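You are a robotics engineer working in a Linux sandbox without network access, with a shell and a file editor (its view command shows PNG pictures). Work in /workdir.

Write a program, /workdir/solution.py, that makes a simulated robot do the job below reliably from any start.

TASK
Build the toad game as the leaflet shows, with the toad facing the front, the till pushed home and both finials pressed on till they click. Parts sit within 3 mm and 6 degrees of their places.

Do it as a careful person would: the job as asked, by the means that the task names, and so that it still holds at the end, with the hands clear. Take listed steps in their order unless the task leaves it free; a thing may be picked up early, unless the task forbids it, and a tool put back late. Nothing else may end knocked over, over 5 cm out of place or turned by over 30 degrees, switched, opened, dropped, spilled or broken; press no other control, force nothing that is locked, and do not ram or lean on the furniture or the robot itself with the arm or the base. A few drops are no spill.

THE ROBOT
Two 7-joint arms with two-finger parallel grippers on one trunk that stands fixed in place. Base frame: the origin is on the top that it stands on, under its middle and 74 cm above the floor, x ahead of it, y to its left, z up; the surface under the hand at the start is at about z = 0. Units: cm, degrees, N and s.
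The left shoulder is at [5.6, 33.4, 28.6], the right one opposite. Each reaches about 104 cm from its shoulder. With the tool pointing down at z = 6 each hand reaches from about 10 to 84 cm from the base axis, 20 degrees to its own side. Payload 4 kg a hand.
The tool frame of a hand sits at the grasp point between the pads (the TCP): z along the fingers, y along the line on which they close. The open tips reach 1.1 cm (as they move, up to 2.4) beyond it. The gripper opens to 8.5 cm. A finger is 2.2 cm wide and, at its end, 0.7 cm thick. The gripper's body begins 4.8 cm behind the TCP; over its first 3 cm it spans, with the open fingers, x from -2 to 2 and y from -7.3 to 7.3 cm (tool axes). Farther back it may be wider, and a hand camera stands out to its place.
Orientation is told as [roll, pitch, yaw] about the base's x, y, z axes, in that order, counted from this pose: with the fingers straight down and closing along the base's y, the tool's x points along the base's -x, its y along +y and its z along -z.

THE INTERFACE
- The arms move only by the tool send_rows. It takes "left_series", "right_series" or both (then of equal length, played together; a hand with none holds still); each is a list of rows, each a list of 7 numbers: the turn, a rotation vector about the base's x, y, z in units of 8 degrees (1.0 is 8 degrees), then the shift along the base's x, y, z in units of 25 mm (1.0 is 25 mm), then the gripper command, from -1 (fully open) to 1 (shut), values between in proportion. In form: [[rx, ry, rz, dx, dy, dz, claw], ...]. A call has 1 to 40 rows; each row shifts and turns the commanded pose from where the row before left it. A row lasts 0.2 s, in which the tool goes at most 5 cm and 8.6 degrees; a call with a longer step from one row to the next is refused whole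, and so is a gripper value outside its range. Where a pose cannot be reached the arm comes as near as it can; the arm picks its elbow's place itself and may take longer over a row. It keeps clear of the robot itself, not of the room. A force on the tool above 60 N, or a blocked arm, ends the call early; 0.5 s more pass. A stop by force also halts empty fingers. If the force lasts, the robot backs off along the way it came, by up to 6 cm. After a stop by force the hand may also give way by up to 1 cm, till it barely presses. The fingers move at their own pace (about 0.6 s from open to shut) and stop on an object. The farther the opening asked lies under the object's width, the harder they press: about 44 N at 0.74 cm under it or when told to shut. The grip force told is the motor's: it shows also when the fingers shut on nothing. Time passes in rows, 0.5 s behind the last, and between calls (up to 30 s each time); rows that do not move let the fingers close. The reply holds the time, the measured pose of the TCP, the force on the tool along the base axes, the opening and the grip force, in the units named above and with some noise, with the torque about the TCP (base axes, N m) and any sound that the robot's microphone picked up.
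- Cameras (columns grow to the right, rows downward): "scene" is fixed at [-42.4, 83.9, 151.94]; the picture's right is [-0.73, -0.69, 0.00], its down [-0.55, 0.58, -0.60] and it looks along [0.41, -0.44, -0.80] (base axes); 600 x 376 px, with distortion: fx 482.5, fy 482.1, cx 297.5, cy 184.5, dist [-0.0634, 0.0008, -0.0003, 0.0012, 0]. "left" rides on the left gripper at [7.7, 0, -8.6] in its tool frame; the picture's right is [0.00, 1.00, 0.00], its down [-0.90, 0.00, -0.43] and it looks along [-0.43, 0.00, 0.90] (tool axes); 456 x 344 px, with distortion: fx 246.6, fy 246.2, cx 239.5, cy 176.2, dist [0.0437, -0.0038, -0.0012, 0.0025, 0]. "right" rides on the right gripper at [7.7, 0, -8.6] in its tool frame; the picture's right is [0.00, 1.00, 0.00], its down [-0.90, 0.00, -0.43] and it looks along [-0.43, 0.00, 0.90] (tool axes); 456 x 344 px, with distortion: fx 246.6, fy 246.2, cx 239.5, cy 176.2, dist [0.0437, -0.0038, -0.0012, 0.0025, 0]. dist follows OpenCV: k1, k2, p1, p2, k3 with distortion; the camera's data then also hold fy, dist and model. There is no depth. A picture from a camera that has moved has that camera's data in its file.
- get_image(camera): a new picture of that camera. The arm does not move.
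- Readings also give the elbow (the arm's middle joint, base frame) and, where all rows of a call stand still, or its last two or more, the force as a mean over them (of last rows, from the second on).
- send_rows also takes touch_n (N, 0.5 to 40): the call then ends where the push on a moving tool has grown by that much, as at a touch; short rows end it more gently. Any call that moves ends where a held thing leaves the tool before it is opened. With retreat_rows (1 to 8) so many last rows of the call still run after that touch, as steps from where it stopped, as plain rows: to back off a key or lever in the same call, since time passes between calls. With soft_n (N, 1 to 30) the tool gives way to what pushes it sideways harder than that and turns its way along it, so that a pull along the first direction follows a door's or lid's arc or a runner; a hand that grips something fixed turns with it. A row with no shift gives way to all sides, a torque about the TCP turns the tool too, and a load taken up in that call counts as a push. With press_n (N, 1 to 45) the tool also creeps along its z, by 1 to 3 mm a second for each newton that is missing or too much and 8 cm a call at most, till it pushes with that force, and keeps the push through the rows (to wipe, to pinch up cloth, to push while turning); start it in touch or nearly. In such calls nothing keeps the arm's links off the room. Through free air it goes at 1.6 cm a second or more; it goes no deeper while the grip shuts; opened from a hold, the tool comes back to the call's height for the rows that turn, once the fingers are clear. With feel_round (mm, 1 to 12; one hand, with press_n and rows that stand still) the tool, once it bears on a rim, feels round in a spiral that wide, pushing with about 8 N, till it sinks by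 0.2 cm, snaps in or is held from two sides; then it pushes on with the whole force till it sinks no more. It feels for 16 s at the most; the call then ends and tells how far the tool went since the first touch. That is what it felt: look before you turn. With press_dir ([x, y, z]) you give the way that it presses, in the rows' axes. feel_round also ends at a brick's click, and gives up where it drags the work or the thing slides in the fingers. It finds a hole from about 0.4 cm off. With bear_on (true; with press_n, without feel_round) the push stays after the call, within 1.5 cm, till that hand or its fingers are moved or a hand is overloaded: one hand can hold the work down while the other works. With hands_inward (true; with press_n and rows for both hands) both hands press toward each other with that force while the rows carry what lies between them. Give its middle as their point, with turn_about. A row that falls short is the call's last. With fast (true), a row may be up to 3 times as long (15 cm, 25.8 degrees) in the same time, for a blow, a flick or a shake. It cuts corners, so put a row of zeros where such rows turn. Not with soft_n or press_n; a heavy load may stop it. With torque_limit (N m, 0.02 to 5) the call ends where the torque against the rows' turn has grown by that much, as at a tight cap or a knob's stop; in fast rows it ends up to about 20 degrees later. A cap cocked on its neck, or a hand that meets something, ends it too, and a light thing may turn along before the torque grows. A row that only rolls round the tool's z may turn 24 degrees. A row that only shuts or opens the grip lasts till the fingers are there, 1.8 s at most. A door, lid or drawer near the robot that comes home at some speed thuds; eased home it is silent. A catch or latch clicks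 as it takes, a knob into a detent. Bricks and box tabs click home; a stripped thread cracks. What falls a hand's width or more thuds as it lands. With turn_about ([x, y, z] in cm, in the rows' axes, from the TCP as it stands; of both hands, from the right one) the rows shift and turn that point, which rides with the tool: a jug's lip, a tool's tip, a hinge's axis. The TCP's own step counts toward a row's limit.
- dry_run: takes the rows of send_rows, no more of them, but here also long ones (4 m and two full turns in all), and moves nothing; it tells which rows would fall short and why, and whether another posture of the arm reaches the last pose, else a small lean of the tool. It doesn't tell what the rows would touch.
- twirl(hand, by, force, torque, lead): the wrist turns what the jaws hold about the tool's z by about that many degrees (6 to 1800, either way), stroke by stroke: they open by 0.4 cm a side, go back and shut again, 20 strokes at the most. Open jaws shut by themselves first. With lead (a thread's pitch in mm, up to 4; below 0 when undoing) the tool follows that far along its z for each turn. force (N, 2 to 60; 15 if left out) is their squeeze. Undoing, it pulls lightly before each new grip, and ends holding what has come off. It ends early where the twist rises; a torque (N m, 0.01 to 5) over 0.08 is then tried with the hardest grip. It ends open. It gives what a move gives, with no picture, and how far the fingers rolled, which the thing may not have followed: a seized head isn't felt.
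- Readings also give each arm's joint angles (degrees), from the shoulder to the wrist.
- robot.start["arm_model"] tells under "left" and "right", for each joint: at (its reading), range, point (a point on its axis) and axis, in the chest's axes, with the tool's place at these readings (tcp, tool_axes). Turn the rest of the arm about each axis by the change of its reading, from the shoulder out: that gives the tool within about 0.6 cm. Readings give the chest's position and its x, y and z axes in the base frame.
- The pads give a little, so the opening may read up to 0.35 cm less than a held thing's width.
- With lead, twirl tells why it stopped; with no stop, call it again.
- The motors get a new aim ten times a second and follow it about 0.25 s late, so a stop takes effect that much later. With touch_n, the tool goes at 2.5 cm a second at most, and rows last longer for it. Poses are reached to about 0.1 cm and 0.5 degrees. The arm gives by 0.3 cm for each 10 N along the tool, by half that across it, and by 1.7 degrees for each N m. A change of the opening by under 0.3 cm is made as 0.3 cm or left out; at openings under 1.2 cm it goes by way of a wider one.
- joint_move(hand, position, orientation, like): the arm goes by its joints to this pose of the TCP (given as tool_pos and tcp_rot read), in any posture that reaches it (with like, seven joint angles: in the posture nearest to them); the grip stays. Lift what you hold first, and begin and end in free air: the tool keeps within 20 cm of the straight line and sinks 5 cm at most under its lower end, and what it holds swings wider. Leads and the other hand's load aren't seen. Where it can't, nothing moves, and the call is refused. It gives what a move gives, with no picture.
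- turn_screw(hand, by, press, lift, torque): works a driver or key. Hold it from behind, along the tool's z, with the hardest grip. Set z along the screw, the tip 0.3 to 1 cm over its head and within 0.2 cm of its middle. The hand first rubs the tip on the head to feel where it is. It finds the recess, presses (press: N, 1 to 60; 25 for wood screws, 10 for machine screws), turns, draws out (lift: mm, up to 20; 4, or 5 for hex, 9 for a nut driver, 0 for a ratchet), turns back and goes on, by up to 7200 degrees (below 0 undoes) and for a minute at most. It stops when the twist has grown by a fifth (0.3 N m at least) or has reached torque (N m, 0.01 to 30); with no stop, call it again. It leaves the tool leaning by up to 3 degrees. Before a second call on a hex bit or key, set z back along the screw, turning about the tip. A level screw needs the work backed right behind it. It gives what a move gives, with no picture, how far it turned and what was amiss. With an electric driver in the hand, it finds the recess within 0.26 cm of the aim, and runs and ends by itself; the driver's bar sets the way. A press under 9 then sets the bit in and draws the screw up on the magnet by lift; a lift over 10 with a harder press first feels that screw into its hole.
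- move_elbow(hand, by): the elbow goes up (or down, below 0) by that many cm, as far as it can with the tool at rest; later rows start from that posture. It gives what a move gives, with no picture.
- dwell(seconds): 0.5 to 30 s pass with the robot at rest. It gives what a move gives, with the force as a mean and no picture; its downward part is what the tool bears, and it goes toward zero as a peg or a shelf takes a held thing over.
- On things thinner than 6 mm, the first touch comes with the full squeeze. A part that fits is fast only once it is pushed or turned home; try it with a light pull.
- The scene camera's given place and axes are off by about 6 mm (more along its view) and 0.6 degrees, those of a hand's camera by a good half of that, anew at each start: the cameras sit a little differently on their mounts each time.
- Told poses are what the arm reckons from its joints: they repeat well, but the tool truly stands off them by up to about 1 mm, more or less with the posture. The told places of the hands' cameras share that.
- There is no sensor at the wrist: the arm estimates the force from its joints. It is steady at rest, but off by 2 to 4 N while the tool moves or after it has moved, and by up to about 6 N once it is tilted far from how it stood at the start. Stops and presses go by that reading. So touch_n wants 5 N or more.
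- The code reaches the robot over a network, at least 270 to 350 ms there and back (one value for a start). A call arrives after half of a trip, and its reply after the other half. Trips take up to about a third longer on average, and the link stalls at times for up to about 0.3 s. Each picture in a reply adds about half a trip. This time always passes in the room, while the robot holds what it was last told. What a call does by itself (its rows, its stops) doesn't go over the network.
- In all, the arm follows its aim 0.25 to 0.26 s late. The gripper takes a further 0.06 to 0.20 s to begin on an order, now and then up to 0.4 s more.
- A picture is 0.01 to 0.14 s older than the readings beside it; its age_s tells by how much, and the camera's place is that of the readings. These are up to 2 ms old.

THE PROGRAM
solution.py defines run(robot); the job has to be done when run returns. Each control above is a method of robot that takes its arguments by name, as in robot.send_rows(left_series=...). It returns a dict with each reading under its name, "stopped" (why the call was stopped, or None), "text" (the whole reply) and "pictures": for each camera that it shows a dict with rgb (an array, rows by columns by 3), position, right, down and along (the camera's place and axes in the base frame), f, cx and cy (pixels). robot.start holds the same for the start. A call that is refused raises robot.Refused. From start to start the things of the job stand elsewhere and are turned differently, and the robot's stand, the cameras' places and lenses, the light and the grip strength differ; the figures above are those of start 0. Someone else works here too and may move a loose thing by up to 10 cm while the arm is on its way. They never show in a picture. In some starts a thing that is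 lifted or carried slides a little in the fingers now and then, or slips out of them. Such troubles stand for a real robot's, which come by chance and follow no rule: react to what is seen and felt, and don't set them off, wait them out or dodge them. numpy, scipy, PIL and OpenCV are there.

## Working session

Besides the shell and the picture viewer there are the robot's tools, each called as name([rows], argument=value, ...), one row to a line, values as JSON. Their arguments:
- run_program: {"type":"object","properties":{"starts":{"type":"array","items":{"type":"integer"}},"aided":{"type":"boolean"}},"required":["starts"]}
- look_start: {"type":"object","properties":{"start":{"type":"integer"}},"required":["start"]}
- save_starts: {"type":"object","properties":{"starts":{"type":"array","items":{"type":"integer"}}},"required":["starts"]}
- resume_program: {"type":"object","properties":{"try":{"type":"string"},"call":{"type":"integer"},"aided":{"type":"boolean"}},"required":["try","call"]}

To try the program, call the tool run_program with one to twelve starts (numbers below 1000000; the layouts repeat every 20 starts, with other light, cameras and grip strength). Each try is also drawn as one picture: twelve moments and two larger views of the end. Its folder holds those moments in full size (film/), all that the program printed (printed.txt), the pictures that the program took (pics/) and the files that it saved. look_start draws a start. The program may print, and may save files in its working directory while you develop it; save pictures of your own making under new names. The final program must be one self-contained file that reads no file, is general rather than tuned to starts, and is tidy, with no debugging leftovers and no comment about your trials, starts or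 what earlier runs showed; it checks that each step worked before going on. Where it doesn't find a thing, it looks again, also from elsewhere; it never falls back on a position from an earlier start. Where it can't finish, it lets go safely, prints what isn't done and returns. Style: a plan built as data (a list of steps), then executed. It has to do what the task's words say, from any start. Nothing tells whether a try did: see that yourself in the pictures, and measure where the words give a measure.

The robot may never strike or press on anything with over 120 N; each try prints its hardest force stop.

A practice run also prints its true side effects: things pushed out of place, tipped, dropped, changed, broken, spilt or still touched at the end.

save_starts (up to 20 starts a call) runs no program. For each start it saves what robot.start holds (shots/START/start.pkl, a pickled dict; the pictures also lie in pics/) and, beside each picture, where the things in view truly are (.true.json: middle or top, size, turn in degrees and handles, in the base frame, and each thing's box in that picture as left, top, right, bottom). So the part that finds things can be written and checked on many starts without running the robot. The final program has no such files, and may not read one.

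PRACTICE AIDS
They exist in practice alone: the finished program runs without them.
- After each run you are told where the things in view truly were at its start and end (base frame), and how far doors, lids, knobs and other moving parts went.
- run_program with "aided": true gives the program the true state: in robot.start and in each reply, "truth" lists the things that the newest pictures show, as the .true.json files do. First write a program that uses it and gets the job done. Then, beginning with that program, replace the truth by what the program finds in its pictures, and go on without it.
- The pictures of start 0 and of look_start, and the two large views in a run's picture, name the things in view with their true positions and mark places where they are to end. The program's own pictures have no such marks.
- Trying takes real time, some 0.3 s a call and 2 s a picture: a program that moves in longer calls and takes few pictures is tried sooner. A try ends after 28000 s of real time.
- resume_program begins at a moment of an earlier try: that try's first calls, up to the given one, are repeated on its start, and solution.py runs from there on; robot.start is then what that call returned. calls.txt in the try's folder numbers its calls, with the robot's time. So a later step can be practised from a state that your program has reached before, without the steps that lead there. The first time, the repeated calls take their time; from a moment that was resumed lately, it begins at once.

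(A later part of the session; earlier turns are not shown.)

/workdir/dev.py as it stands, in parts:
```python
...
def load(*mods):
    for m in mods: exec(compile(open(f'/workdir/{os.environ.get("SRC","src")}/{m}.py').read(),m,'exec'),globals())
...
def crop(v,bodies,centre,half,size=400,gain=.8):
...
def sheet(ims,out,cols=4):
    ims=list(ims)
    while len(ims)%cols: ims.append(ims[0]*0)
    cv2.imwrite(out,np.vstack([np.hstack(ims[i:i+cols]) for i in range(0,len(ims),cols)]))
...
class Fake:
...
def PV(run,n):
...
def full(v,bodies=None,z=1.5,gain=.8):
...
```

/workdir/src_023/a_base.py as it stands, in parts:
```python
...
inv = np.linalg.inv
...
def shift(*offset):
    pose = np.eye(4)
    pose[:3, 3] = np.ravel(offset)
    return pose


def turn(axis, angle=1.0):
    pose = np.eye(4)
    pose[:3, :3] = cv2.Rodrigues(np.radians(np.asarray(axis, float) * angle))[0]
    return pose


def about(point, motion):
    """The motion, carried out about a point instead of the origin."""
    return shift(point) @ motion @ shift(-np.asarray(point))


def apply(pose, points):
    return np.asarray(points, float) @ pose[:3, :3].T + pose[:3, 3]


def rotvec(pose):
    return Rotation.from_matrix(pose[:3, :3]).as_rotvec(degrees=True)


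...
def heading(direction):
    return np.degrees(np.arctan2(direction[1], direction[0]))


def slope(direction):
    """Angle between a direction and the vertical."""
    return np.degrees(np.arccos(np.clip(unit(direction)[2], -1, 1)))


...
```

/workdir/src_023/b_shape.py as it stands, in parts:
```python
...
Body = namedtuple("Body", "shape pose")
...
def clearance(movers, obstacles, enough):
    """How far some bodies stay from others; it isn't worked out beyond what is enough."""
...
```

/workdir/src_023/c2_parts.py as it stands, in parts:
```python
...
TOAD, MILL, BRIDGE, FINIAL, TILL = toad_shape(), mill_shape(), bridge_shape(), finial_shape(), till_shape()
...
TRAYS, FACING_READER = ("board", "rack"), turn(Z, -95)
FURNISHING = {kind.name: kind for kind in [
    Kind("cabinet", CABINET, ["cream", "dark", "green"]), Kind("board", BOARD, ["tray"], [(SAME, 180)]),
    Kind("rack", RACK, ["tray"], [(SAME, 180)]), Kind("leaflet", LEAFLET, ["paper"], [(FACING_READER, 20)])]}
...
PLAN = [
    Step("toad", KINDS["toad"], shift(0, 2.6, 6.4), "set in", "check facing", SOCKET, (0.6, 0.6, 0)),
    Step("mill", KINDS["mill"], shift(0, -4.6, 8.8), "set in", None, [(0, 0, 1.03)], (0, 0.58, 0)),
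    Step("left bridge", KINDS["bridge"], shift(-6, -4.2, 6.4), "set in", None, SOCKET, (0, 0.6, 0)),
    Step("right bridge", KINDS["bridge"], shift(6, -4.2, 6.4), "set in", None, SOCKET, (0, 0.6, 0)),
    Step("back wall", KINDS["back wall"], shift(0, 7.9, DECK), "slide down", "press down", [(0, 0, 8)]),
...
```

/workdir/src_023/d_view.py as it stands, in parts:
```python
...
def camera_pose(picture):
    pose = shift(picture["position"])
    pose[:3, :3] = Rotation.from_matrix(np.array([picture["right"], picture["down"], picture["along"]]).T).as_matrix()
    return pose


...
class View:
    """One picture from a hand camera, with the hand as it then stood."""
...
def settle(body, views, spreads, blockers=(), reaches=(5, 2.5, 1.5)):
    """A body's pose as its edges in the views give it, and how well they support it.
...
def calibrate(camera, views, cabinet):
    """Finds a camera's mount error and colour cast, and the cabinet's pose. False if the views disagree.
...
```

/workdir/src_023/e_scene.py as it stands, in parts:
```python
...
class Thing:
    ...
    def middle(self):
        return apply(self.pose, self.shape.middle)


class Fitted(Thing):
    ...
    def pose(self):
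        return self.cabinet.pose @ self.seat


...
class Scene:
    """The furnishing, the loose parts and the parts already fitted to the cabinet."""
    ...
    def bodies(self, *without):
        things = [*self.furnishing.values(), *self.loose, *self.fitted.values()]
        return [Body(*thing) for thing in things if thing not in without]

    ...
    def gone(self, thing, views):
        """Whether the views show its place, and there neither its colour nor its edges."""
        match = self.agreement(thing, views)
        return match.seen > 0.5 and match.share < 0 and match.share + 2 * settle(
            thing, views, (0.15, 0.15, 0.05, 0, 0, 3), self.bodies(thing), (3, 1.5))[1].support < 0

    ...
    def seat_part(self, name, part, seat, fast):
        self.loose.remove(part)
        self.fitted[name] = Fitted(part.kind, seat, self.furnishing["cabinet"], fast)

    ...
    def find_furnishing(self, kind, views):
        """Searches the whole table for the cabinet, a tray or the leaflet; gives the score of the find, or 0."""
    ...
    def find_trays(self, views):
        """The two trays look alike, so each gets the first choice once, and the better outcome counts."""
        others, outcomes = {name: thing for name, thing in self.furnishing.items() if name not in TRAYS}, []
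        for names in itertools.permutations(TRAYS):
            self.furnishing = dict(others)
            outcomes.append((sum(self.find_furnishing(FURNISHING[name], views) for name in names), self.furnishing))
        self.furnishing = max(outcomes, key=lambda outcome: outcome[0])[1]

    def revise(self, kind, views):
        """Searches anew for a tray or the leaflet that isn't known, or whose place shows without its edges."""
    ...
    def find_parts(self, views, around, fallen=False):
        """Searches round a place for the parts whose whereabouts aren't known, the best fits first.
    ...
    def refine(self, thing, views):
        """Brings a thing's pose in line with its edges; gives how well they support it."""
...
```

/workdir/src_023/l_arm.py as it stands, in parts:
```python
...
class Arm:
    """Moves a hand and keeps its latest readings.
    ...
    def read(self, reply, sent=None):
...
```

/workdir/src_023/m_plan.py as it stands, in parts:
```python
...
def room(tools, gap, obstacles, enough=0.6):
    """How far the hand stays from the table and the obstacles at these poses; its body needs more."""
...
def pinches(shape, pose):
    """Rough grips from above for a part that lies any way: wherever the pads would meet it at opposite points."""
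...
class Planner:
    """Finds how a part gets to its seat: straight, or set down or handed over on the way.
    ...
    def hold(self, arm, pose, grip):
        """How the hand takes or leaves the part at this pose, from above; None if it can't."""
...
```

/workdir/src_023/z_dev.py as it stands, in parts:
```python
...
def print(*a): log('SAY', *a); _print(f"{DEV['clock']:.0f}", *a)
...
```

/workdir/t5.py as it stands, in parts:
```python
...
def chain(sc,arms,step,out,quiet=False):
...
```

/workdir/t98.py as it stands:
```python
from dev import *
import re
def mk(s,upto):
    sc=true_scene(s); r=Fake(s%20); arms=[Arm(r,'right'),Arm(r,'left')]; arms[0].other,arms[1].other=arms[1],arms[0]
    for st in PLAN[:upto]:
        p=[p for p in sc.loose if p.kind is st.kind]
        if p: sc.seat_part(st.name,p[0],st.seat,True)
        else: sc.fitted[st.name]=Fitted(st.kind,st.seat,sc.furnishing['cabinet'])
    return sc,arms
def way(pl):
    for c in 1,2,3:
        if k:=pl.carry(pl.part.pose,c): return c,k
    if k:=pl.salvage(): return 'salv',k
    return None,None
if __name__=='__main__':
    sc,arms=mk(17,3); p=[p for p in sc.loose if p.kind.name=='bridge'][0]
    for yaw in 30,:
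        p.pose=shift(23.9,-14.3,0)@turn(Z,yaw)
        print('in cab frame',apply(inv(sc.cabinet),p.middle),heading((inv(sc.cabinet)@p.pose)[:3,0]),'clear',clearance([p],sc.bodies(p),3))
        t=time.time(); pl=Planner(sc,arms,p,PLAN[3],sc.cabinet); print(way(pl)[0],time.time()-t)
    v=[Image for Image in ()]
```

```bash
cd /workdir; export OMP_NUM_THREADS=1; cat > t99.py <<'E'
from t98 import *
from PIL import Image
run='runs/024_start157'
def pic(n):
    p=json.load(open(f'{run}/pics/{n}.json')); p['rgb']=np.array(Image.open(f'{run}/pics/{n}.png').convert('RGB')); return p
sc,arms=mk(17,3); cam=arms[0].camera
def V(n):
    v=View(pic(f'{n:03d}_right'),cam,8.5,None); v.rgb=pic(f'{n:03d}_right')['rgb']; v.name=str(n); return v
cab=sc.furnishing['cabinet']
print(calibrate(cam,[V(5),V(33),V(35)],cab))
sc.loose=[p for p in sc.loose if p.kind.name!='bridge']
for ns in (173,175,178,180),(183,185,187,189),(192,194,196,198):
    vs=[V(n) for n in ns]; sc.loose=[p for p in sc.loose if p.kind.name!='bridge']
    t=time.time(); sc.find_parts(vs,np.array([24,-14,0.]),True); p=sc.loose[-1]; sc.refine(p,vs)
    print(p.kind.name,p.middle.round(2),p.level,p.pose[:3,:3].round(2).tolist(),time.time()-t,clearance([p],sc.bodies(p),3))
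    t=time.time(); pl=Planner(sc,arms,p,PLAN[3],sc.cabinet); print(way(pl)[0],time.time()-t, len(list(pinches(*p))))
    if ns[0]==173:
        sheet([crop(v,[Body(*p)],p.middle,5) for v in vs],'tmp/a.png'); pickle.dump((p.pose,sc.cabinet),open('tmp/b157.pkl','wb'))
E
python t99.py
```

```text
True
bridge [ 23.66 -14.24   1.9 ] False [[0.58, 0.51, 0.63], [0.33, -0.86, 0.39], [0.74, -0.02, -0.67]] 3.6791393756866455 0.44873817364906543
salv 2.3681142330169678 298
bridge [ 23.7  -14.1    1.93] False [[0.57, 0.53, 0.62], [0.32, -0.84, 0.43], [0.75, -0.04, -0.66]] 5.403968095779419 0.27635162505327493
salv 1.5499415397644043 278
bridge [ 23.7  -14.09   1.96] False [[0.57, 0.54, 0.62], [0.32, -0.84, 0.43], [0.76, -0.04, -0.65]] 6.950396299362183 0.25678125437175403
salv 2.199486017227173 280
```

View /workdir/tmp/a.png

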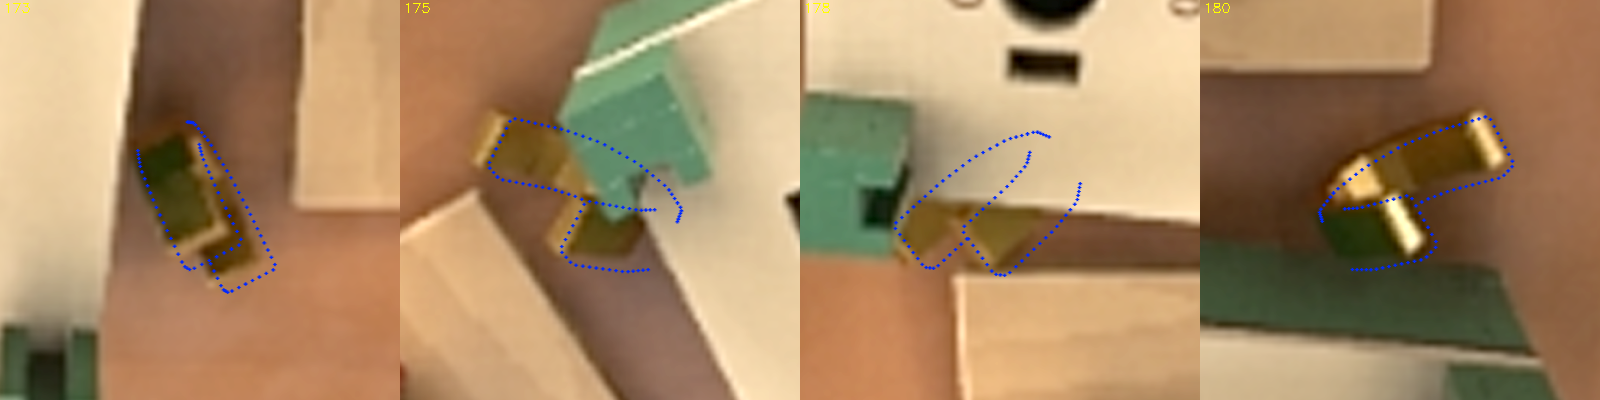

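```bash
cd /workdir; export OMP_NUM_THREADS=1; cat > t100.py <<'E'
from t98 import *
sc,arms=mk(17,3); p=[p for p in sc.loose if p.kind.name=='bridge'][0]
P,_=pickle.load(open('tmp/b157.pkl','rb')); rng=np.random.default_rng(0)
for i in range(12):
    m=apply(P,BRIDGE.middle)
    p.pose=shift(np.array([23.9,-14.3,m[2]])-m+rng.normal(size=3)*(.1,.1,0)*(i>0))@about(m,turn(Z,rng.normal()*3*(i>0)))@P
    pl=Planner(sc,arms,p,PLAN[3],sc.cabinet)
    G=list(pinches(*p)); H=[(g,pl.hold(a,p.pose,g)) for g in G for a in arms]; H=[(g,h) for g,h in H if h]
    K=[(g,pl.hold(a,p.pose@t,g)) for g in p.kind.grips for t in p.kind.twins for a in arms]; K=[h for g,h in K if h]
    print(p.middle.round(2),round(clearance([p],sc.bodies(p),3),2),len(G),len(H),len(K),[(round(g.width,1),round(h.cost,1),round(h.opening-g.width,1)) for g,h in H[:5]])
E
python t100.py
```

```text
[ 23.9 -14.3   1.9] 0.47 298 4 0 [(np.float64(4.9), np.float64(2.1), np.float64(1.6)), (np.float64(4.9), np.float64(2.9), np.float64(1.6)), (np.float64(4.2), np.float64(6.0), np.float64(0.3)), (np.float64(4.2), np.float64(5.1), np.float64(0.6))]
[ 23.85 -14.26   1.9 ] 0.38 286 6 0 [(np.float64(4.9), np.float64(2.1), np.float64(1.6)), (np.float64(4.9), np.float64(3.0), np.float64(1.6)), (np.float64(1.6), np.float64(1.7), np.float64(1.6)), (np.float64(1.6), np.float64(1.8), np.float64(1.6)), (np.float64(4.2), np.float64(6.0), np.float64(0.3))]
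[ 23.83 -14.43   1.9 ] 0.6 296 4 0 [(np.float64(4.9), np.float64(2.2), np.float64(1.6)), (np.float64(4.9), np.float64(3.0), np.float64(1.6)), (np.float64(4.2), np.float64(6.0), np.float64(0.3)), (np.float64(4.2), np.float64(4.9), np.float64(1.0))]
[ 23.67 -14.32   1.9 ] 0.55 306 3 0 [(np.float64(4.9), np.float64(2.1), np.float64(1.6)), (np.float64(4.9), np.float64(2.9), np.float64(1.6)), (np.float64(4.2), np.float64(5.2), np.float64(0.6))]
[ 23.85 -14.33   1.9 ] 0.44 292 14 0 [(np.float64(4.9), np.float64(2.1), np.float64(1.6)), (np.float64(4.8), np.float64(3.8), np.float64(0.3)), (np.float64(4.8), np.float64(3.4), np.float64(0.3)), (np.float64(4.9), np.float64(3.0), np.float64(1.6)), (np.float64(4.8), np.float64(3.8), np.float64(0.3))]
[ 23.89 -14.16   1.9 ] 0.31 294 3 0 [(np.float64(4.9), np.float64(2.3), np.float64(1.6)), (np.float64(4.9), np.float64(3.1), np.float64(1.6)), (np.float64(4.2), np.float64(6.0), np.float64(0.3))]
[ 23.99 -14.29   1.9 ] 0.51 306 3 0 [(np.float64(4.9), np.float64(2.1), np.float64(1.6)), (np.float64(4.9), np.float64(2.9), np.float64(1.6)), (np.float64(4.2), np.float64(6.0), np.float64(0.3))]
[ 23.85 -14.28   1.9 ] 0.46 298 3 0 [(np.float64(4.9), np.float64(2.1), np.float64(1.6)), (np.float64(4.9), np.float64(2.9), np.float64(1.6)), (np.float64(4.2), np.float64(5.3), np.float64(0.6))]
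[ 23.88 -14.25   1.9 ] 0.39 294 3 0 [(np.float64(4.9), np.float64(2.1), np.float64(1.6)), (np.float64(4.9), np.float64(3.0), np.float64(1.6)), (np.float64(4.2), np.float64(5.1), np.float64(0.6))]
[ 23.83 -14.31   1.9 ] 0.4 282 10 0 [(np.float64(4.9), np.float64(2.1), np.float64(1.6)), (np.float64(4.9), np.float64(3.0), np.float64(1.6)), (np.float64(1.6), np.float64(1.8), np.float64(1.6)), (np.float64(1.8), np.float64(1.3), np.float64(1.0)), (np.float64(1.8), np.float64(1.7), np.float64(1.0))]
[ 23.77 -14.15   1.9 ] 0.28 290 5 0 [(np.float64(4.9), np.float64(2.2), np.float64(1.6)), (np.float64(4.9), np.float64(3.1), np.float64(1.6)), (np.float64(1.6), np.float64(1.7), np.float64(1.6)), (np.float64(1.6), np.float64(1.8), np.float64(1.6)), (np.float64(4.2), np.float64(5.9), np.float64(0.3))]
[ 23.93 -14.33   1.9 ] 0.39 272 10 0 [(np.float64(4.9), np.float64(2.1), np.float64(1.6)), (np.float64(4.9), np.float64(3.0), np.float64(1.6)), (np.float64(1.6), np.float64(1.7), np.float64(1.6)), (np.float64(1.8), np.float64(1.3), np.float64(1.0)), (np.float64(1.8), np.float64(1.7), np.float64(1.0))]
```

```bash
cd /workdir; sed -i 's/^MAX_CLOCK, MAX_LOOKS = .*/MAX_CLOCK, MAX_LOOKS = 480, 260/' src/z_dev.py; python build.py
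```

```text
2471 lines
```

run_program(starts=[157], aided=true)

```text
start 157: the program ran to its end; ended at 482 s after 231 calls; force stops 0; side effects: sp side1 is still touched; picture: runs/025_start157/film.png
truly, at the start (base frame, cm): toad game cabinet middle [30.8, -1.7, 7.9], turned -95.0 degrees; back wall middle [34.0, 29.5, 5.0], turned 0.0 degrees; side wall middle [34.0, 24.0, 4.6], turned 0.0 degrees; side wall middle [34.0, 18.5, 4.6], turned 0.0 degrees; brass toad middle [36.1, -21.0, 3.5], turned -90.0 degrees; brass mill middle [42.5, -21.0, 1.9], turned -90.0 degrees; brass bridge middle [38.2, -27.3, 2.7], turned -6.0 degrees; brass bridge middle [36.7, -33.4, 2.7], turned 0.0 degrees; score till middle [28.0, -27.0, 2.3], turned -90.0 degrees; brass finial middle [43.0, -29.5, 2.4], turned -90.0 degrees; brass finial middle [43.0, -34.0, 2.4], turned -90.0 degrees; toad game leaflet middle [58.8, -36.6, 13.3], turned -91.0 degrees; brass parts board middle [34.5, -27.0, 1.0], turned -90.0 degrees; wall board rack middle [34.0, 24.0, 1.1], turned -90.0 degrees
truly, at the end (base frame, cm): toad game cabinet middle [30.8, -1.7, 7.9], turned -96.0 degrees; back wall middle [38.7, -2.4, 11.2], turned 85.0 degrees; side wall middle [34.0, 23.9, 4.6], turned 0.0 degrees; side wall middle [31.8, 8.2, 10.8], turned -6.0 degrees; brass toad middle [33.2, -1.9, 9.1], turned -95.0 degrees; brass mill middle [26.2, -1.4, 8.8], turned 86.0 degrees; brass bridge middle [27.2, 4.7, 8.3], turned 85.0 degrees; brass bridge middle [26.0, -7.2, 8.3], turned 85.0 degrees; score till middle [28.0, -27.0, 2.3], turned -90.0 degrees; brass finial middle [43.0, -29.5, 2.4], turned -90.0 degrees; brass finial middle [43.0, -34.0, 2.4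], turned -90.0 degrees; wall board rack middle [34.0, 23.9, 1.1], turned -90.0 degrees; brass parts board middle [34.5, -27.0, 1.0], turned -90.0 degrees; toad game leaflet middle [58.8, -36.6, 13.3], turned -91.0 degrees
482 force, 6)
  File "solution.py", line 1356, in press
    self.glide(self.sent @ shift(0, 0, -0.03 * force - 0.3), 1)
    ~~~~~~~~~~^^^^^^^^^^^^^^^^^^^^^^^^^^^^^^^^^^^^^^^^^^^^^^^^^
  File "solution.py", line 1333, in glide
    return self.play(between(self.sent, goal, pace), **options)
           ~~~~~~~~~^^^^^^^^^^^^^^^^^^^^^^^^^^^^^^^^^^^^^^^^^^^
  File "solution.py", line 2355, in dev_play
    try: ok = _play(s, poses, **o)
              ~~~~~^^^^^^^^^^^^^^^
  File "solution.py", line 1327, in play
    self.read(self.robot.send_rows(**{f"{self.side}_series": rows}, **options), chunk[-1])
              ~~~~~~~~~~~~~~~~~~~~^^^^^^^^^^^^^^^^^^^^^^^^^^^^^^^^^^^^^^^^^^^^
  File "solution.py", line 2345, in f
    if DEV['clock'] - DEV['t0'] > MAX_CLOCK or DEV['n'] > MAX_LOOKS: raise Budget()
                                                                     ^^^^^^^^^^^^^^
<run_path>.Budget
```

```bash
cd /workdir; cp tmp/final_023.py solution.py; sed -i 's/^MAX_CLOCK, MAX_LOOKS = .*/MAX_CLOCK, MAX_LOOKS = 1900, 260/' src/z_dev.py; export OMP_NUM_THREADS=1; sed -n 255,316p src/d_view.py; sed -n 360,392p src/d_view.py; ls runs/024_start157/pics | grep png | sed -n 8,40p | tr '\n' ' '
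```

```text
        bend = np.minimum(before[best] - 2 * peak[best] + after[best], -1e-9)
        offsets[own] = steps[5:-5][best[1]] + np.clip(0.25 * (before[best] - after[best]) / bend, -0.25, 0.25)
        grain = 0.0015 + 0.01 * light.mean((1, 2))
        weights[own] = (merit[best] > 0) * fitting[best] / (1 + (grain / (peak[best] + 1e-9)) ** 2)
    return Outline(points, pixels + offsets[:, None] * normals, normals, weights)


def measure(sightings, spreads, reaches=(5, 2.5, 1.5)):
    """The values at which the shapes' outlines lie on the pictures' edges.

    The spreads tell how far each value is expected to lie from zero.
    """
    spreads = np.array(spreads, float)
    free = np.flatnonzero(spreads)
    values = np.zeros(len(spreads))
    for reach in reaches:
        traces = [trace(shape, placing(values), view, blockers, reach) for shape, view, placing, blockers in sightings]

        def misses(trial):
            return np.concatenate([((s.view.project(apply(s.placing(trial), t.points)) - t.pixels) * t.normals).sum(1)
                                   for s, t in zip(sightings, traces)])

        miss = misses(values)
        slopes = np.array([misses(values + 0.01 * step) - miss for step in np.diag(spreads)[free]]).T / 0.01
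        trust = np.concatenate([t.weights * 300 / (20 + t.weights.sum()) for t in traces])
        change = np.zeros(len(free))
        for width in np.geomspace(reach, 0.25 * reach, 6):
            closeness = 1 / (1 + ((miss + slopes @ change) / width) ** 2) ** 2
            weighted = slopes.T * trust * closeness
            normal = weighted @ slopes + np.eye(len(free))
            change = np.linalg.solve(normal, -weighted @ miss - values[free] / spreads[free])
        values[free] += change * spreads[free]
    doubts = np.zeros(len(spreads))
    doubts[free] = np.sqrt(np.diag(inv(normal))) * spreads[free]
    near = np.abs(miss + slopes @ change) < 1
    return Measure(values, doubts, np.concatenate([t.weights for t in traces])[near].sum() / (len(miss) + 5))


def nudged(body, values):
    """A body's pose after a small motion about its middle, along the base's axes."""
    return about(apply(body.pose, body.shape.middle), small_motion(values)) @ body.pose


def shown(view, error):
    """How things seem to move if a view's camera is off by a small motion."""
    return view.pose @ inv(view.pose @ small_motion(error))


def settle(body, views, spreads, blockers=(), reaches=(5, 2.5, 1.5)):
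    """A body's pose as its edges in the views give it, and how well they support it.

    Several views also tell what is left of the error in the camera's bearing.
    """
    def placing(view, values):
        return shown(view, np.r_[0, 0, 0, values[6:], 0]) @ nudged(body, values)

    sightings = [Sighting(body.shape, view, partial(placing, view), [*view.hand, *blockers]) for view in views]
    bearing = 0.2 if len(views) > 1 else 0
    found = measure(sightings, [*spreads, bearing, bearing], reaches)
    return nudged(body, found.values), found




def calibrate(camera, views, cabinet):
    """Finds a camera's mount error and colour cast, and the cabinet's pose. False if the views disagree.

    The cabinet fixes the camera's bearing from afar, the hand's own pads from close by.
    """
    def cabinet_pose(number, values):
        arm_error = np.r_[values[12:15], 0, 0, 0] + values[15 + 6 * number:][:6]
        return shown(views[number], values[6:12] + arm_error) @ nudged(cabinet, values)

    def pads_pose(view, values):
        return shown(view, values[6:12]) @ view.tool

    far = [Sighting(CABINET, view, partial(cabinet_pose, number), view.hand) for number, view in enumerate(views)]
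    near = [Sighting(PADS, view, partial(pads_pose, view), ()) for view in views]
    spreads = [1, 1, 0, 0, 0, 3] + [0.4] * 6 + [0.12] * 3 + [0.04] * 6 * len(views)
    for sightings, reaches in (far, (9, 6, 3)), (far + near, (7, 5, 3, 2, 1.5)):
        found = measure(sightings, spreads, reaches)
        if found.support < 0.4:
            return False
        cabinet.pose, camera.error = nudged(cabinet, found.values), camera.error @ small_motion(found.values[6:12])
        for view in views:
            view.develop()
    deck = apply(cabinet.pose, [[(x, y, DECK) for x in np.linspace(-4, 4, 9) for y in (-8, -2, -1, 0, 6, 7, 8)]])
    tones = np.vstack([sample(view.tones, view.project(deck))[sample(view.open, view.project(deck)) > 0.99]
                       for view in views])
    camera.cream = np.median(tones, axis=0)
    for view in views:
        view.develop()
    return True


024_left.png 028_left.png 033_right.png 035_right.png 038_right.png 041_right.png 045_right.png 058_right.png 064_right.png 078_right.png 080_right.png 083_right.png 087_right.png 099_right.png 104_right.png 116_right.png 120_right.png 130_right.png 135_right.png 154_right.png 157_right.png 168_right.png 171_right.png 173_right.png 175_right.png 178_right.png 180_right.png 183_right.png 185_right.png 187_right.png 189_right.png 192_right.png 194_right.png 
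```

```bash
cd /workdir; export OMP_NUM_THREADS=1; cat > t99.py <<'E'
from t98 import *
from PIL import Image
run='runs/024_start157'
def pic(n):
    f=glob.glob(f'{run}/pics/{n:03d}_[lr]*.json')[-1]; p=json.load(open(f)); p['rgb']=np.array(Image.open(f[:-4]+'png').convert('RGB')); return p,'left' in f
_,arms=mk(17,3)
def V(n):
    p,left=pic(n); v=View(p,arms[left].camera,8.5,None); v.rgb=p['rgb']; v.name=str(n); return v
sc=Scene(); ov=[V(5),V(7)]
sc.find_furnishing(FURNISHING['cabinet'],ov); cab=sc.furnishing['cabinet']
def explore(point,views,earlier=(),thorough=False):
    sc.loose=[p for p in sc.loose if not (p.lost or sc.gone(p,views))]; known=len(sc.loose); views=views+list(earlier)
    for name in *TRAYS,'leaflet': sc.revise(FURNISHING[name],views)
    sc.find_parts(views,point,thorough)
    for p in sc.loose[known:]: sc.refine(p,views)
    print([(t.kind.name,t.middle.round(1).tolist(),round(heading(t.pose[:3,0])),t.level) for t in [*sc.furnishing.values(),*sc.loose[known:]]])
for k,cal,ex,tray in (1,(17,20),(24,28),'rack'),(0,(33,35),(38,41),'board'):
    print(calibrate(arms[k].camera,[ov[k]]+[V(n) for n in cal],cab),arms[k].camera.error[:3,3],rotvec(arms[k].camera.error))
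    sc.find_trays(ov); sc.find_furnishing(FURNISHING['leaflet'],ov)
    explore(sc.furnishing[tray].middle,[V(n) for n in ex],[ov[k]])
for st in PLAN[:3]: sc.seat_part(st.name,[p for p in sc.loose if p.kind is st.kind][0],st.seat,True)
for ns in (173,175,178,180),(183,185,187,189),(192,194,196,198):
    vs=[V(n) for n in ns]; sc.loose=[p for p in sc.loose if p.kind.name!='bridge']
    explore(np.array([24,-14,0.]),vs,(),True); p=sc.loose[-1]
    print(p.kind.name,p.middle.round(2),p.level,p.pose[:3,:3].round(2).tolist(),clearance([p],sc.bodies(p),3))
    t=time.time(); pl=Planner(sc,arms,p,PLAN[3],sc.cabinet); print(way(pl)[0],time.time()-t, len(list(pinches(*p))))
    if ns[0]==173: sheet([full(v,sc.bodies(),z=2) for v in vs],'tmp/a.png',2)
E
python t99.py
```

```text
True [ 0.20033991 -0.04708875 -0.23424503] [ 0.3029026   0.07672303 -0.20577561]
[('cabinet', [30.9, -1.6, 7.9], -95, True), ('rack', [34.0, 24.1, 1.1], 0, True), ('leaflet', [58.2, -36.2, 13.2], -92, True), ('back wall', [34.1, 29.6, 5.0], 0, True), ('side wall', [34.0, 24.1, 4.6], 0, True), ('side wall', [34.1, 18.6, 4.6], 0, True)]
True [ 0.07335784  0.33163824 -0.19547235] [ 0.089307   -0.39242698 -0.51914255]
[('cabinet', [30.6, -1.7, 7.9], -96, True), ('leaflet', [58.4, -36.3, 13.2], -91, True), ('board', [34.3, -26.7, 1.0], -90, True), ('rack', [34.0, 24.3, 1.1], 1, True), ('till', [27.9, -26.8, 2.3], -89, True), ('toad', [36.1, -20.7, 3.5], -90, True), ('mill', [42.4, -20.8, 1.9], 90, True), ('bridge', [36.7, -33.2, 2.7], 1, True), ('finial', [42.9, -33.7, 2.4], 4, True), ('finial', [42.9, -29.3, 2.4], 10, True), ('bridge', [38.2, -27.1, 2.7], -5, True)]
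[('cabinet', [30.6, -1.7, 7.9], -96, True), ('leaflet', [58.4, -36.3, 13.2], -91, True), ('board', [34.2, -27.0, 1.0], -90, True), ('rack', [34.0, 24.3, 1.1], 1, True), ('bridge', [23.7, -14.2, 1.9], 29, False)]
bridge [ 23.66 -14.23   1.92] False [[0.58, 0.51, 0.63], [0.33, -0.86, 0.39], [0.74, -0.02, -0.67]] 0.4539055945263115
salv 2.5968945026397705 298
[('cabinet', [30.6, -1.7, 7.9], -96, True), ('leaflet', [58.4, -36.3, 13.2], -91, True), ('board', [34.2, -26.9, 1.0], -90, True), ('rack', [34.0, 24.3, 1.1], 1, True), ('bridge', [23.7, -14.1, 2.0], 30, False)]
bridge [ 23.7  -14.09   1.97] False [[0.57, 0.54, 0.63], [0.32, -0.84, 0.43], [0.76, -0.04, -0.65]] 0.2701849857804177
salv 1.5395328998565674 280
[('cabinet', [30.6, -1.7, 7.9], -96, True), ('leaflet', [58.4, -36.3, 13.2], -91, True), ('board', [34.2, -26.9, 1.0], -90, True), ('rack', [34.0, 24.3, 1.1], 1, True), ('bridge', [23.7, -14.1, 2.0], 30, False)]
bridge [ 23.7  -14.09   1.97] False [[0.57, 0.54, 0.63], [0.32, -0.84, 0.43], [0.76, -0.04, -0.65]] 0.27243198303645144
salv 1.5334992408752441 282
```

View /workdir/tmp/a.png

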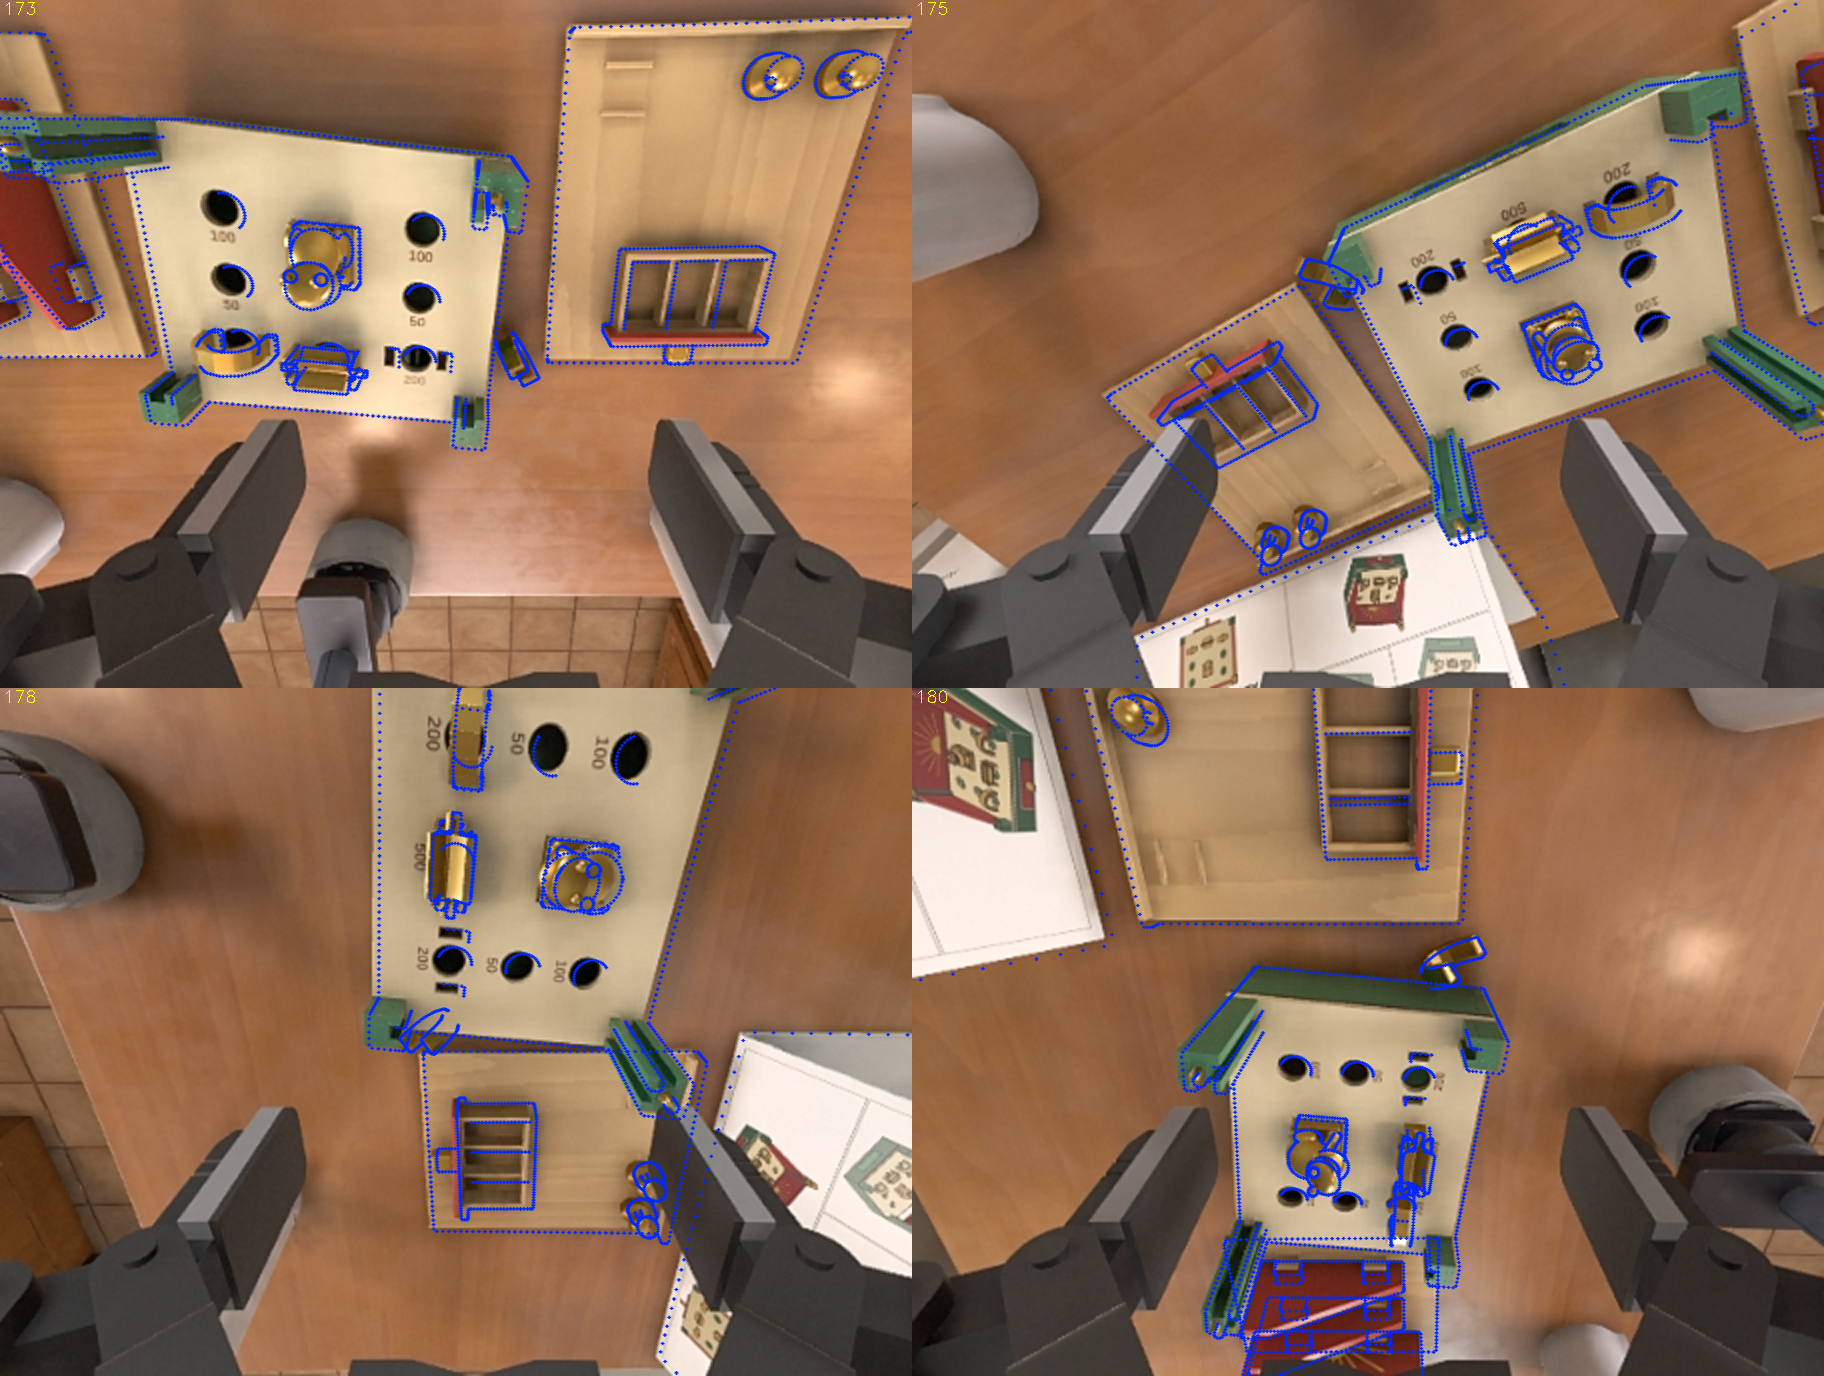

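```bash
cd /workdir; export OMP_NUM_THREADS=1; grep -n "LOOK\|====\|PICK" runs/025_start157/log.txt | sed -n 22,36p | cut -c1-150; cat > t99.py <<'E'
from t98 import *
from PIL import Image
run='runs/024_start157'
def pic(n):
    f=glob.glob(f'{run}/pics/{n:03d}_[lr]*.json')[-1]; p=json.load(open(f)); p['rgb']=np.array(Image.open(f[:-4]+'png').convert('RGB')); return p
_,arms=mk(17,3)
v0=PV('025_start157',int(sys.argv[1])); sc=v0.scene; print(v0.d['side'],v0.camera.error[:3,3],rotvec(v0.camera.error),list(sc.fitted))
def V(n):
    p=pic(n); v=View(p,v0.camera,8.5,None); v.rgb=p['rgb']; v.name=str(n); return v
def explore(point,views,earlier=(),thorough=False):
    sc.loose=[p for p in sc.loose if not (p.lost or sc.gone(p,views))]; known=len(sc.loose); views=views+list(earlier)
    for name in *TRAYS,'leaflet': sc.revise(FURNISHING[name],views)
    sc.find_parts(views,point,thorough)
    for p in sc.loose[known:]: sc.refine(p,views)
    print([(t.kind.name,t.middle.round(1).tolist(),round(heading(t.pose[:3,0])),t.level) for t in [*sc.furnishing.values(),*sc.loose[known:]]])
for ns in (173,175,178,180),(183,185,187,189),(192,194,196,198):
    vs=[V(n) for n in ns]; sc.loose=[p for p in sc.loose if p.kind.name!='bridge']
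    explore(np.array([24,-14,0.]),vs,(),True); p=sc.loose[-1]
    print(p.kind.name,p.middle.round(2),p.level,p.pose[:3,:3].round(2).tolist(),clearance([p],sc.bodies(p),3))
    t=time.time(); pl=Planner(sc,arms,p,PLAN[3],sc.cabinet); print(way(pl)[0],time.time()-t, len(list(pinches(*p))))
    if ns[0]==173: sheet([crop(v,sc.bodies(),p.middle,5) for v in vs],'tmp/a.png',4); pickle.dump((p.pose,sc.cabinet),open('tmp/b157.pkl','wb'))
E
python t99.py 24
```

```text
123:204#73 LOOK 18 r sight<set_in true-est [-0.08 0.10 0.17] tilt 44/0.2 yaw 85.0/84.3
130:210#78 LOOK 19 r sight<set_in true-est [-0.06 0.23 -0.19] tilt 43/0.2 yaw 85.0/84.3
144:226#89 LOOK 20 r deliver<advance 
146:226#89    advance ======== mill True (2.0s)
147:226#89 PICK bridge right g [1] 1.4  cost 1.2 open 3.0 [38.1 -27.1 2.7] level lean 0
150:235#92 LOOK 21 r pick_up<dev_pick 
163:254#104 LOOK 22 r sight<set_in true-est [0.05 0.04 -0.01] tilt 2/0.1 yaw 85.0/84.4
170:261#109 LOOK 23 r sight<set_in true-est [0.08 -0.07 0.05] tilt 2/0.2 yaw 85.0/84.5
183:275#119 LOOK 24 r deliver<advance 
185:275#119    advance ======== left bridge True (2.1s)
186:275#119 PICK bridge right g [1] 1.4  cost 1.0 open 3.0 [36.6 -33.2 2.7] level lean 0
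189:281#122 LOOK 25 r pick_up<dev_pick 
199:297#131 LOOK 26 r sight<set_in true-est [-0.05 0.20 0.00] tilt 2/0.2 yaw 85.0/84.4
206:304#136 LOOK 27 r sight<set_in true-est [0.05 0.05 0.06] tilt 2/0.3 yaw 86.0/84.7
218:316#145 LOOK 28 r deliver<advance 
right [ 0.11107368  0.39455031 -0.12939729] [ 0.08982054 -0.37834978 -0.54145137] ['toad', 'mill', 'left bridge']
[('cabinet', [30.7, -1.9, 7.9], -96, True), ('leaflet', [58.6, -36.3, 13.2], -91, True), ('board', [34.2, -27.0, 1.0], -90, True), ('rack', [34.0, 24.0, 1.1], 0, True), ('bridge', [23.7, -14.2, 1.9], 29, False)]
bridge [ 23.68 -14.22   1.94] False [[0.59, 0.51, 0.63], [0.33, -0.86, 0.39], [0.74, -0.02, -0.67]] 0.28788062771481115
salv 2.1517181396484375 298
[('cabinet', [30.7, -1.9, 7.9], -96, True), ('leaflet', [58.6, -36.3, 13.2], -91, True), ('board', [34.2, -26.9, 1.0], -90, True), ('rack', [34.0, 24.0, 1.1], 0, True), ('bridge', [23.7, -14.1, 1.9], -151, False)]
bridge [ 23.73 -14.07   1.93] False [[-0.56, -0.54, 0.63], [-0.31, 0.84, 0.44], [-0.77, 0.05, -0.64]] 0.09061231116656288
salv 1.7201449871063232 276
[('cabinet', [30.7, -1.9, 7.9], -96, True), ('leaflet', [58.6, -36.3, 13.2], -91, True), ('board', [34.2, -26.8, 1.0], -90, True), ('rack', [34.0, 24.0, 1.1], 0, True), ('bridge', [23.7, -14.1, 1.9], 29, False)]
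bridge [ 23.7  -14.08   1.93] False [[0.57, 0.54, 0.62], [0.32, -0.84, 0.44], [0.76, -0.05, -0.65]] 0.10059662262797708
salv 1.2811105251312256 278
```

```bash
cd /workdir; export OMP_NUM_THREADS=1; cat > t101.py <<'E'
from t98 import *
run='runs/024_start157'
v0=PV('025_start157',24)
for f in sorted(glob.glob(f'{run}/pics/*_right.json')):
    n=int(f.split('/')[-1][:3])
    if 157<=n<=216:
        T=camera_pose(json.load(open(f)))@inv(v0.camera.mount); print(n,T[:3,3].round(2),(T[:3,3]-6*T[:3,0]).round(2))
E
python t101.py; sed -n 128,142p runs/024_start157/calls.txt
```

```text
157 [ 36.7  -33.17  13.45] [ 30.71 -33.29  13.47]
168 [27.28  2.2  27.93] [31.08 -2.44 27.94]
171 [26.6  -4.92 28.  ] [31.22 -1.1  28.  ]
173 [ 33.51 -11.51  28.58] [ 27.51 -11.49  28.59]
175 [22.4  -8.51 28.57] [ 27.59 -11.52  28.59]
178 [27.63 -5.54 28.62] [ 27.59 -11.54  28.65]
180 [ 27.55 -17.56  28.55] [ 27.59 -11.56  28.59]
183 [ 29.71 -14.16  25.02] [ 23.71 -14.12  25.03]
185 [ 21.89 -11.24  25.05] [ 27.08 -14.25  25.07]
187 [23.59 -8.31 25.07] [ 23.58 -14.31  25.09]
189 [ 23.59 -20.24  25.05] [ 23.62 -14.24  25.07]
192 [ 29.68 -14.19  25.09] [ 23.68 -14.13  25.1 ]
194 [ 21.99 -11.25  25.04] [ 27.16 -14.29  25.04]
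196 [23.73 -8.17 25.04] [ 23.67 -14.17  25.06]
198 [ 23.7  -20.13  25.04] [ 23.69 -14.13  25.04]
201 [ 29.8  -14.17  25.07] [ 23.8  -14.21  25.06]
203 [ 21.98 -11.29  25.04] [ 27.18 -14.28  25.05]
205 [23.67 -8.19 25.09] [ 23.69 -14.19  25.08]
207 [ 23.67 -20.19  25.08] [ 23.65 -14.19  25.09]
210 [ 29.77 -14.08  25.05] [ 23.77 -14.09  25.08]
212 [ 21.98 -11.17  25.04] [ 27.19 -14.14  25.04]
214 [23.84 -8.12 25.  ] [ 23.86 -14.12  25.01]
216 [ 23.78 -20.05  25.07] [ 23.79 -14.05  25.08]
128 290.3 s get_image
129 294.5 s send_rows
130 295.8 s send_rows
131 296.1 s get_image
132 298.1 s send_rows
133 299.7 s send_rows
134 301.0 s send_rows
135 302.9 s send_rows
136 304.4 s send_rows
137 306.1 s send_rows
138 307.7 s send_rows
139 311.8 s send_rows
140 314.2 s send_rows
141 314.6 s get_image
142 318.3 s send_rows
```

save_starts(starts=[157])

```text
shots/157: start.pkl, pics/000_scene.true.json, pics/000_right.true.json, pics/000_left.true.json
```

```bash
cd /workdir; cat src/k_kin.py; diff runs/024_start157/solution.py tmp/final_023.py && echo same; diff -r src src_023 && echo samesrc
```

```text
# ---------------------------------------------------------------------------
# Arm kinematics
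# ---------------------------------------------------------------------------

class Chain:
    """The joints of one arm, used to choose postures well inside their ranges."""

    REST = np.array([0.0, 20, -30, 90, 0, 70, 0])
    PULL = np.array([0.02, 0.1, 1.0, 0.0, 0.1, 0.05, 0.0])
    MARGIN = np.array([15.0, 15, 15, 5, 15, 8, 14])

    def __init__(self, model, chest):
        self.zero = np.array(model["at"])
        self.low, self.high = np.array(model["range"]).T
        self.points = apply(chest, model["point"])
        self.axes = unit(np.array(model["axis"]) @ chest[:3, :3].T)
        tool = shift(model["tcp"])
        tool[:3, :3] = Rotation.from_matrix(np.array(model["tool_axes"]).T).as_matrix()
        self.tool = chest @ tool

    def forward(self, angles):
        """Tool pose, and a point and an axis for each joint."""
        motion, points, axes = np.eye(4), [], []
        for point, axis, angle in zip(self.points, self.axes, angles - self.zero):
            points.append(apply(motion, point))
            axes.append(motion[:3, :3] @ axis)
            step = turn(axis, angle)
            step[:3, 3] = point - step[:3, :3] @ point
            motion = motion @ step
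        return motion @ self.tool, np.array(points), np.array(axes)

    def follow(self, goal, angles, relax=False):
        """Angles near the given ones that come close to the goal, and whether they are a valid answer.

        With relax, the spare freedom moves the arm toward its rest posture.
        """
        low, high = self.low + self.MARGIN, self.high - self.MARGIN
        for _ in range(60):
            pose, points, axes = self.forward(angles)
            error = np.r_[goal[:3, 3] - pose[:3, 3], rotvec(goal @ inv(pose)) / 2]
            jacobian = np.c_[np.radians(np.cross(axes, pose[:3, 3] - points)), axes / 2].T
            excess = np.clip(angles, low, high) - angles
            pull = self.PULL * 1e-3 * relax
            stiff = 0.05 * (excess != 0) * relax
            step = np.linalg.solve(30 * jacobian.T @ jacobian + np.diag(pull + stiff + 1e-3),
                                   30 * jacobian.T @ error + pull * (self.REST - angles) + stiff * excess)
            angles = angles + step * min(1, 25 / np.abs(step).max(initial=1e-9))
            if np.abs(step).max() < 0.3:
                break
        inside = np.all((angles > self.low + 1) & (angles < self.high - 1))
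        return angles, inside and length(error) < 0.3

    def postures(self, goal):
        """Easy postures that reach the goal, the easiest first."""
        wrist = goal[:3, 3] - 31 * goal[:3, 2] - self.points[1]
        seed = self.REST.copy()
        seed[0] = self.zero[0]
        _, points, axes = self.forward(seed)
        seed[0] += axes[0, 2] * ((heading(wrist) - heading(points[5] - points[1]) + 180) % 360 - 180)
        pose, _, axes = self.forward(seed)
        roll = rotvec(align(goal[:3, 2], pose[:3, 2]) @ goal @ inv(pose)) @ axes[6]
        answers = [self.follow(goal, np.r_[seed[:6], last], relax=True)
                   for last in (roll - 360, roll, roll + 360) if abs(last) < 235]
        return sorted((angles for angles, valid in answers if valid), key=self.strain)

    def strain(self, angles):
        room = np.minimum(angles - self.low, self.high - angles) / self.MARGIN
        straight_wrist = max(0, 1 - abs(angles[5]) / 20)
        return (self.PULL @ ((angles - self.REST) / 90) ** 2
                + np.sum(np.maximum(0, 1.3 - room) ** 2) + 2 * straight_wrist)


same
samesrc
```

```bash
cd /workdir; export OMP_NUM_THREADS=1; cat > t100.py <<'E'
from t98 import *
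v0=PV('025_start157',24); sc=v0.scene
P,_=pickle.load(open('tmp/b157.pkl','rb'))
p=[p for p in sc.loose if p.kind.name=='bridge'][0]; p.pose=P
for s in 17,157:
    r=Fake(s); arms=[Arm(r,'right'),Arm(r,'left')]; arms[0].other,arms[1].other=arms[1],arms[0]
    print(s,arms[0].chain.points[:2].round(1).tolist(),arms[0].chain.zero,arms[0].chain.low)
    pl=Planner(sc,arms,p,PLAN[3],sc.cabinet)
    G=list(pinches(*p)); H=[(g,a,pl.hold(a,p.pose,g)) for g in G for a in arms]; H=[(g,a,h) for g,a,h in H if h]
    for g,a,h in H: T=P@g.tool; print(a.side,round(g.width,1),round(h.cost,1),round(h.opening-g.width,1),round(slope(-T[:3,2])),T[:3,1].round(2),T[:3,3].round(1),round(room([T],g.width,pl.obstacles),2))
E
python t100.py
```

```text
17 [[6.0, -33.0, 15.8], [6.5, -32.8, 28.6]] [107.86 -32.97  62.28 102.09  28.9   94.1  132.38] [-175. -126. -175.    2. -175. -117. -175.]
left 4.9 2.4 1.6 25 [-0.97 -0.26  0.  ] [ 23.6 -15.6   2.6] 0.19
left 4.9 3.3 1.6 25 [ 0.97  0.26 -0.  ] [ 23.6 -15.6   2.6] 0.19
157 [[6.0, -33.0, 15.7], [6.1, -33.5, 28.6]] [  15.87   25.43   51.94   80.35  -19.99   83.93 -144.86] [-175. -126. -175.    2. -175. -117. -175.]
left 4.9 2.4 1.6 25 [-0.97 -0.26  0.  ] [ 23.6 -15.6   2.6] 0.19
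left 4.9 3.3 1.6 25 [ 0.97  0.26 -0.  ] [ 23.6 -15.6   2.6] 0.19
```

```bash
cd /workdir; export OMP_NUM_THREADS=1; python - <<'E'
s=open('t99.py').read()
s=s.replace("for ns in (173","""cab=sc.furnishing['cabinet']; print(cab.middle)
for n in 154,168,171: cab.pose,f=settle(cab,[V(n)],(0.3,0.3,0,0,0,1.5),sc.bodies(cab),(7,3,1.5)); print(n,cab.middle,heading(cab.pose[:3,0]),f.support)
for ns in (173""")
open('t99.py','w').write(s)
E
python t99.py 24 | cut -c1-200
```

```text
right [ 0.11107368  0.39455031 -0.12939729] [ 0.08982054 -0.37834978 -0.54145137] ['toad', 'mill', 'left bridge']
[30.67832422 -1.87403048  7.9       ]
154 [30.42521181 -1.72167857  7.9       ] -95.49200085671416 0.810388695183078
168 [30.26372326 -1.89796994  7.9       ] -95.4479566623723 0.872523865857715
171 [30.51899104 -2.23525241  7.9       ] -95.56597098686295 0.9050534123171153
[('cabinet', [30.5, -2.2, 7.9], -96, True), ('leaflet', [58.6, -36.3, 13.2], -91, True), ('board', [34.2, -27.0, 1.0], -90, True), ('rack', [34.0, 24.0, 1.1], 0, True), ('bridge', [23.7, -14.2, 1.8], 
bridge [ 23.66 -14.22   1.85] False [[0.58, 0.51, 0.63], [0.33, -0.86, 0.39], [0.74, -0.02, -0.67]] -0.10567740835691275
None 2.9541947841644287 296
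[('cabinet', [30.5, -2.2, 7.9], -96, True), ('leaflet', [58.6, -36.3, 13.2], -91, True), ('board', [34.2, -26.9, 1.0], -90, True), ('rack', [34.0, 24.0, 1.1], 0, True), ('bridge', [23.7, -14.1, 1.6], 
bridge [ 23.72 -14.08   1.65] False [[0.56, 0.54, 0.63], [0.31, -0.84, 0.44], [0.77, -0.05, -0.64]] -0.2878118994720289
None 1.4322309494018555 276
[('cabinet', [30.5, -2.2, 7.9], -96, True), ('leaflet', [58.6, -36.3, 13.2], -91, True), ('board', [34.2, -26.8, 1.0], -90, True), ('rack', [34.0, 24.0, 1.1], 0, True), ('bridge', [23.7, -14.1, 1.7], 
bridge [ 23.68 -14.11   1.7 ] False [[0.58, 0.53, 0.62], [0.32, -0.84, 0.43], [0.75, -0.05, -0.66]] -0.24909569879449833
None 1.4344770908355713 280
```

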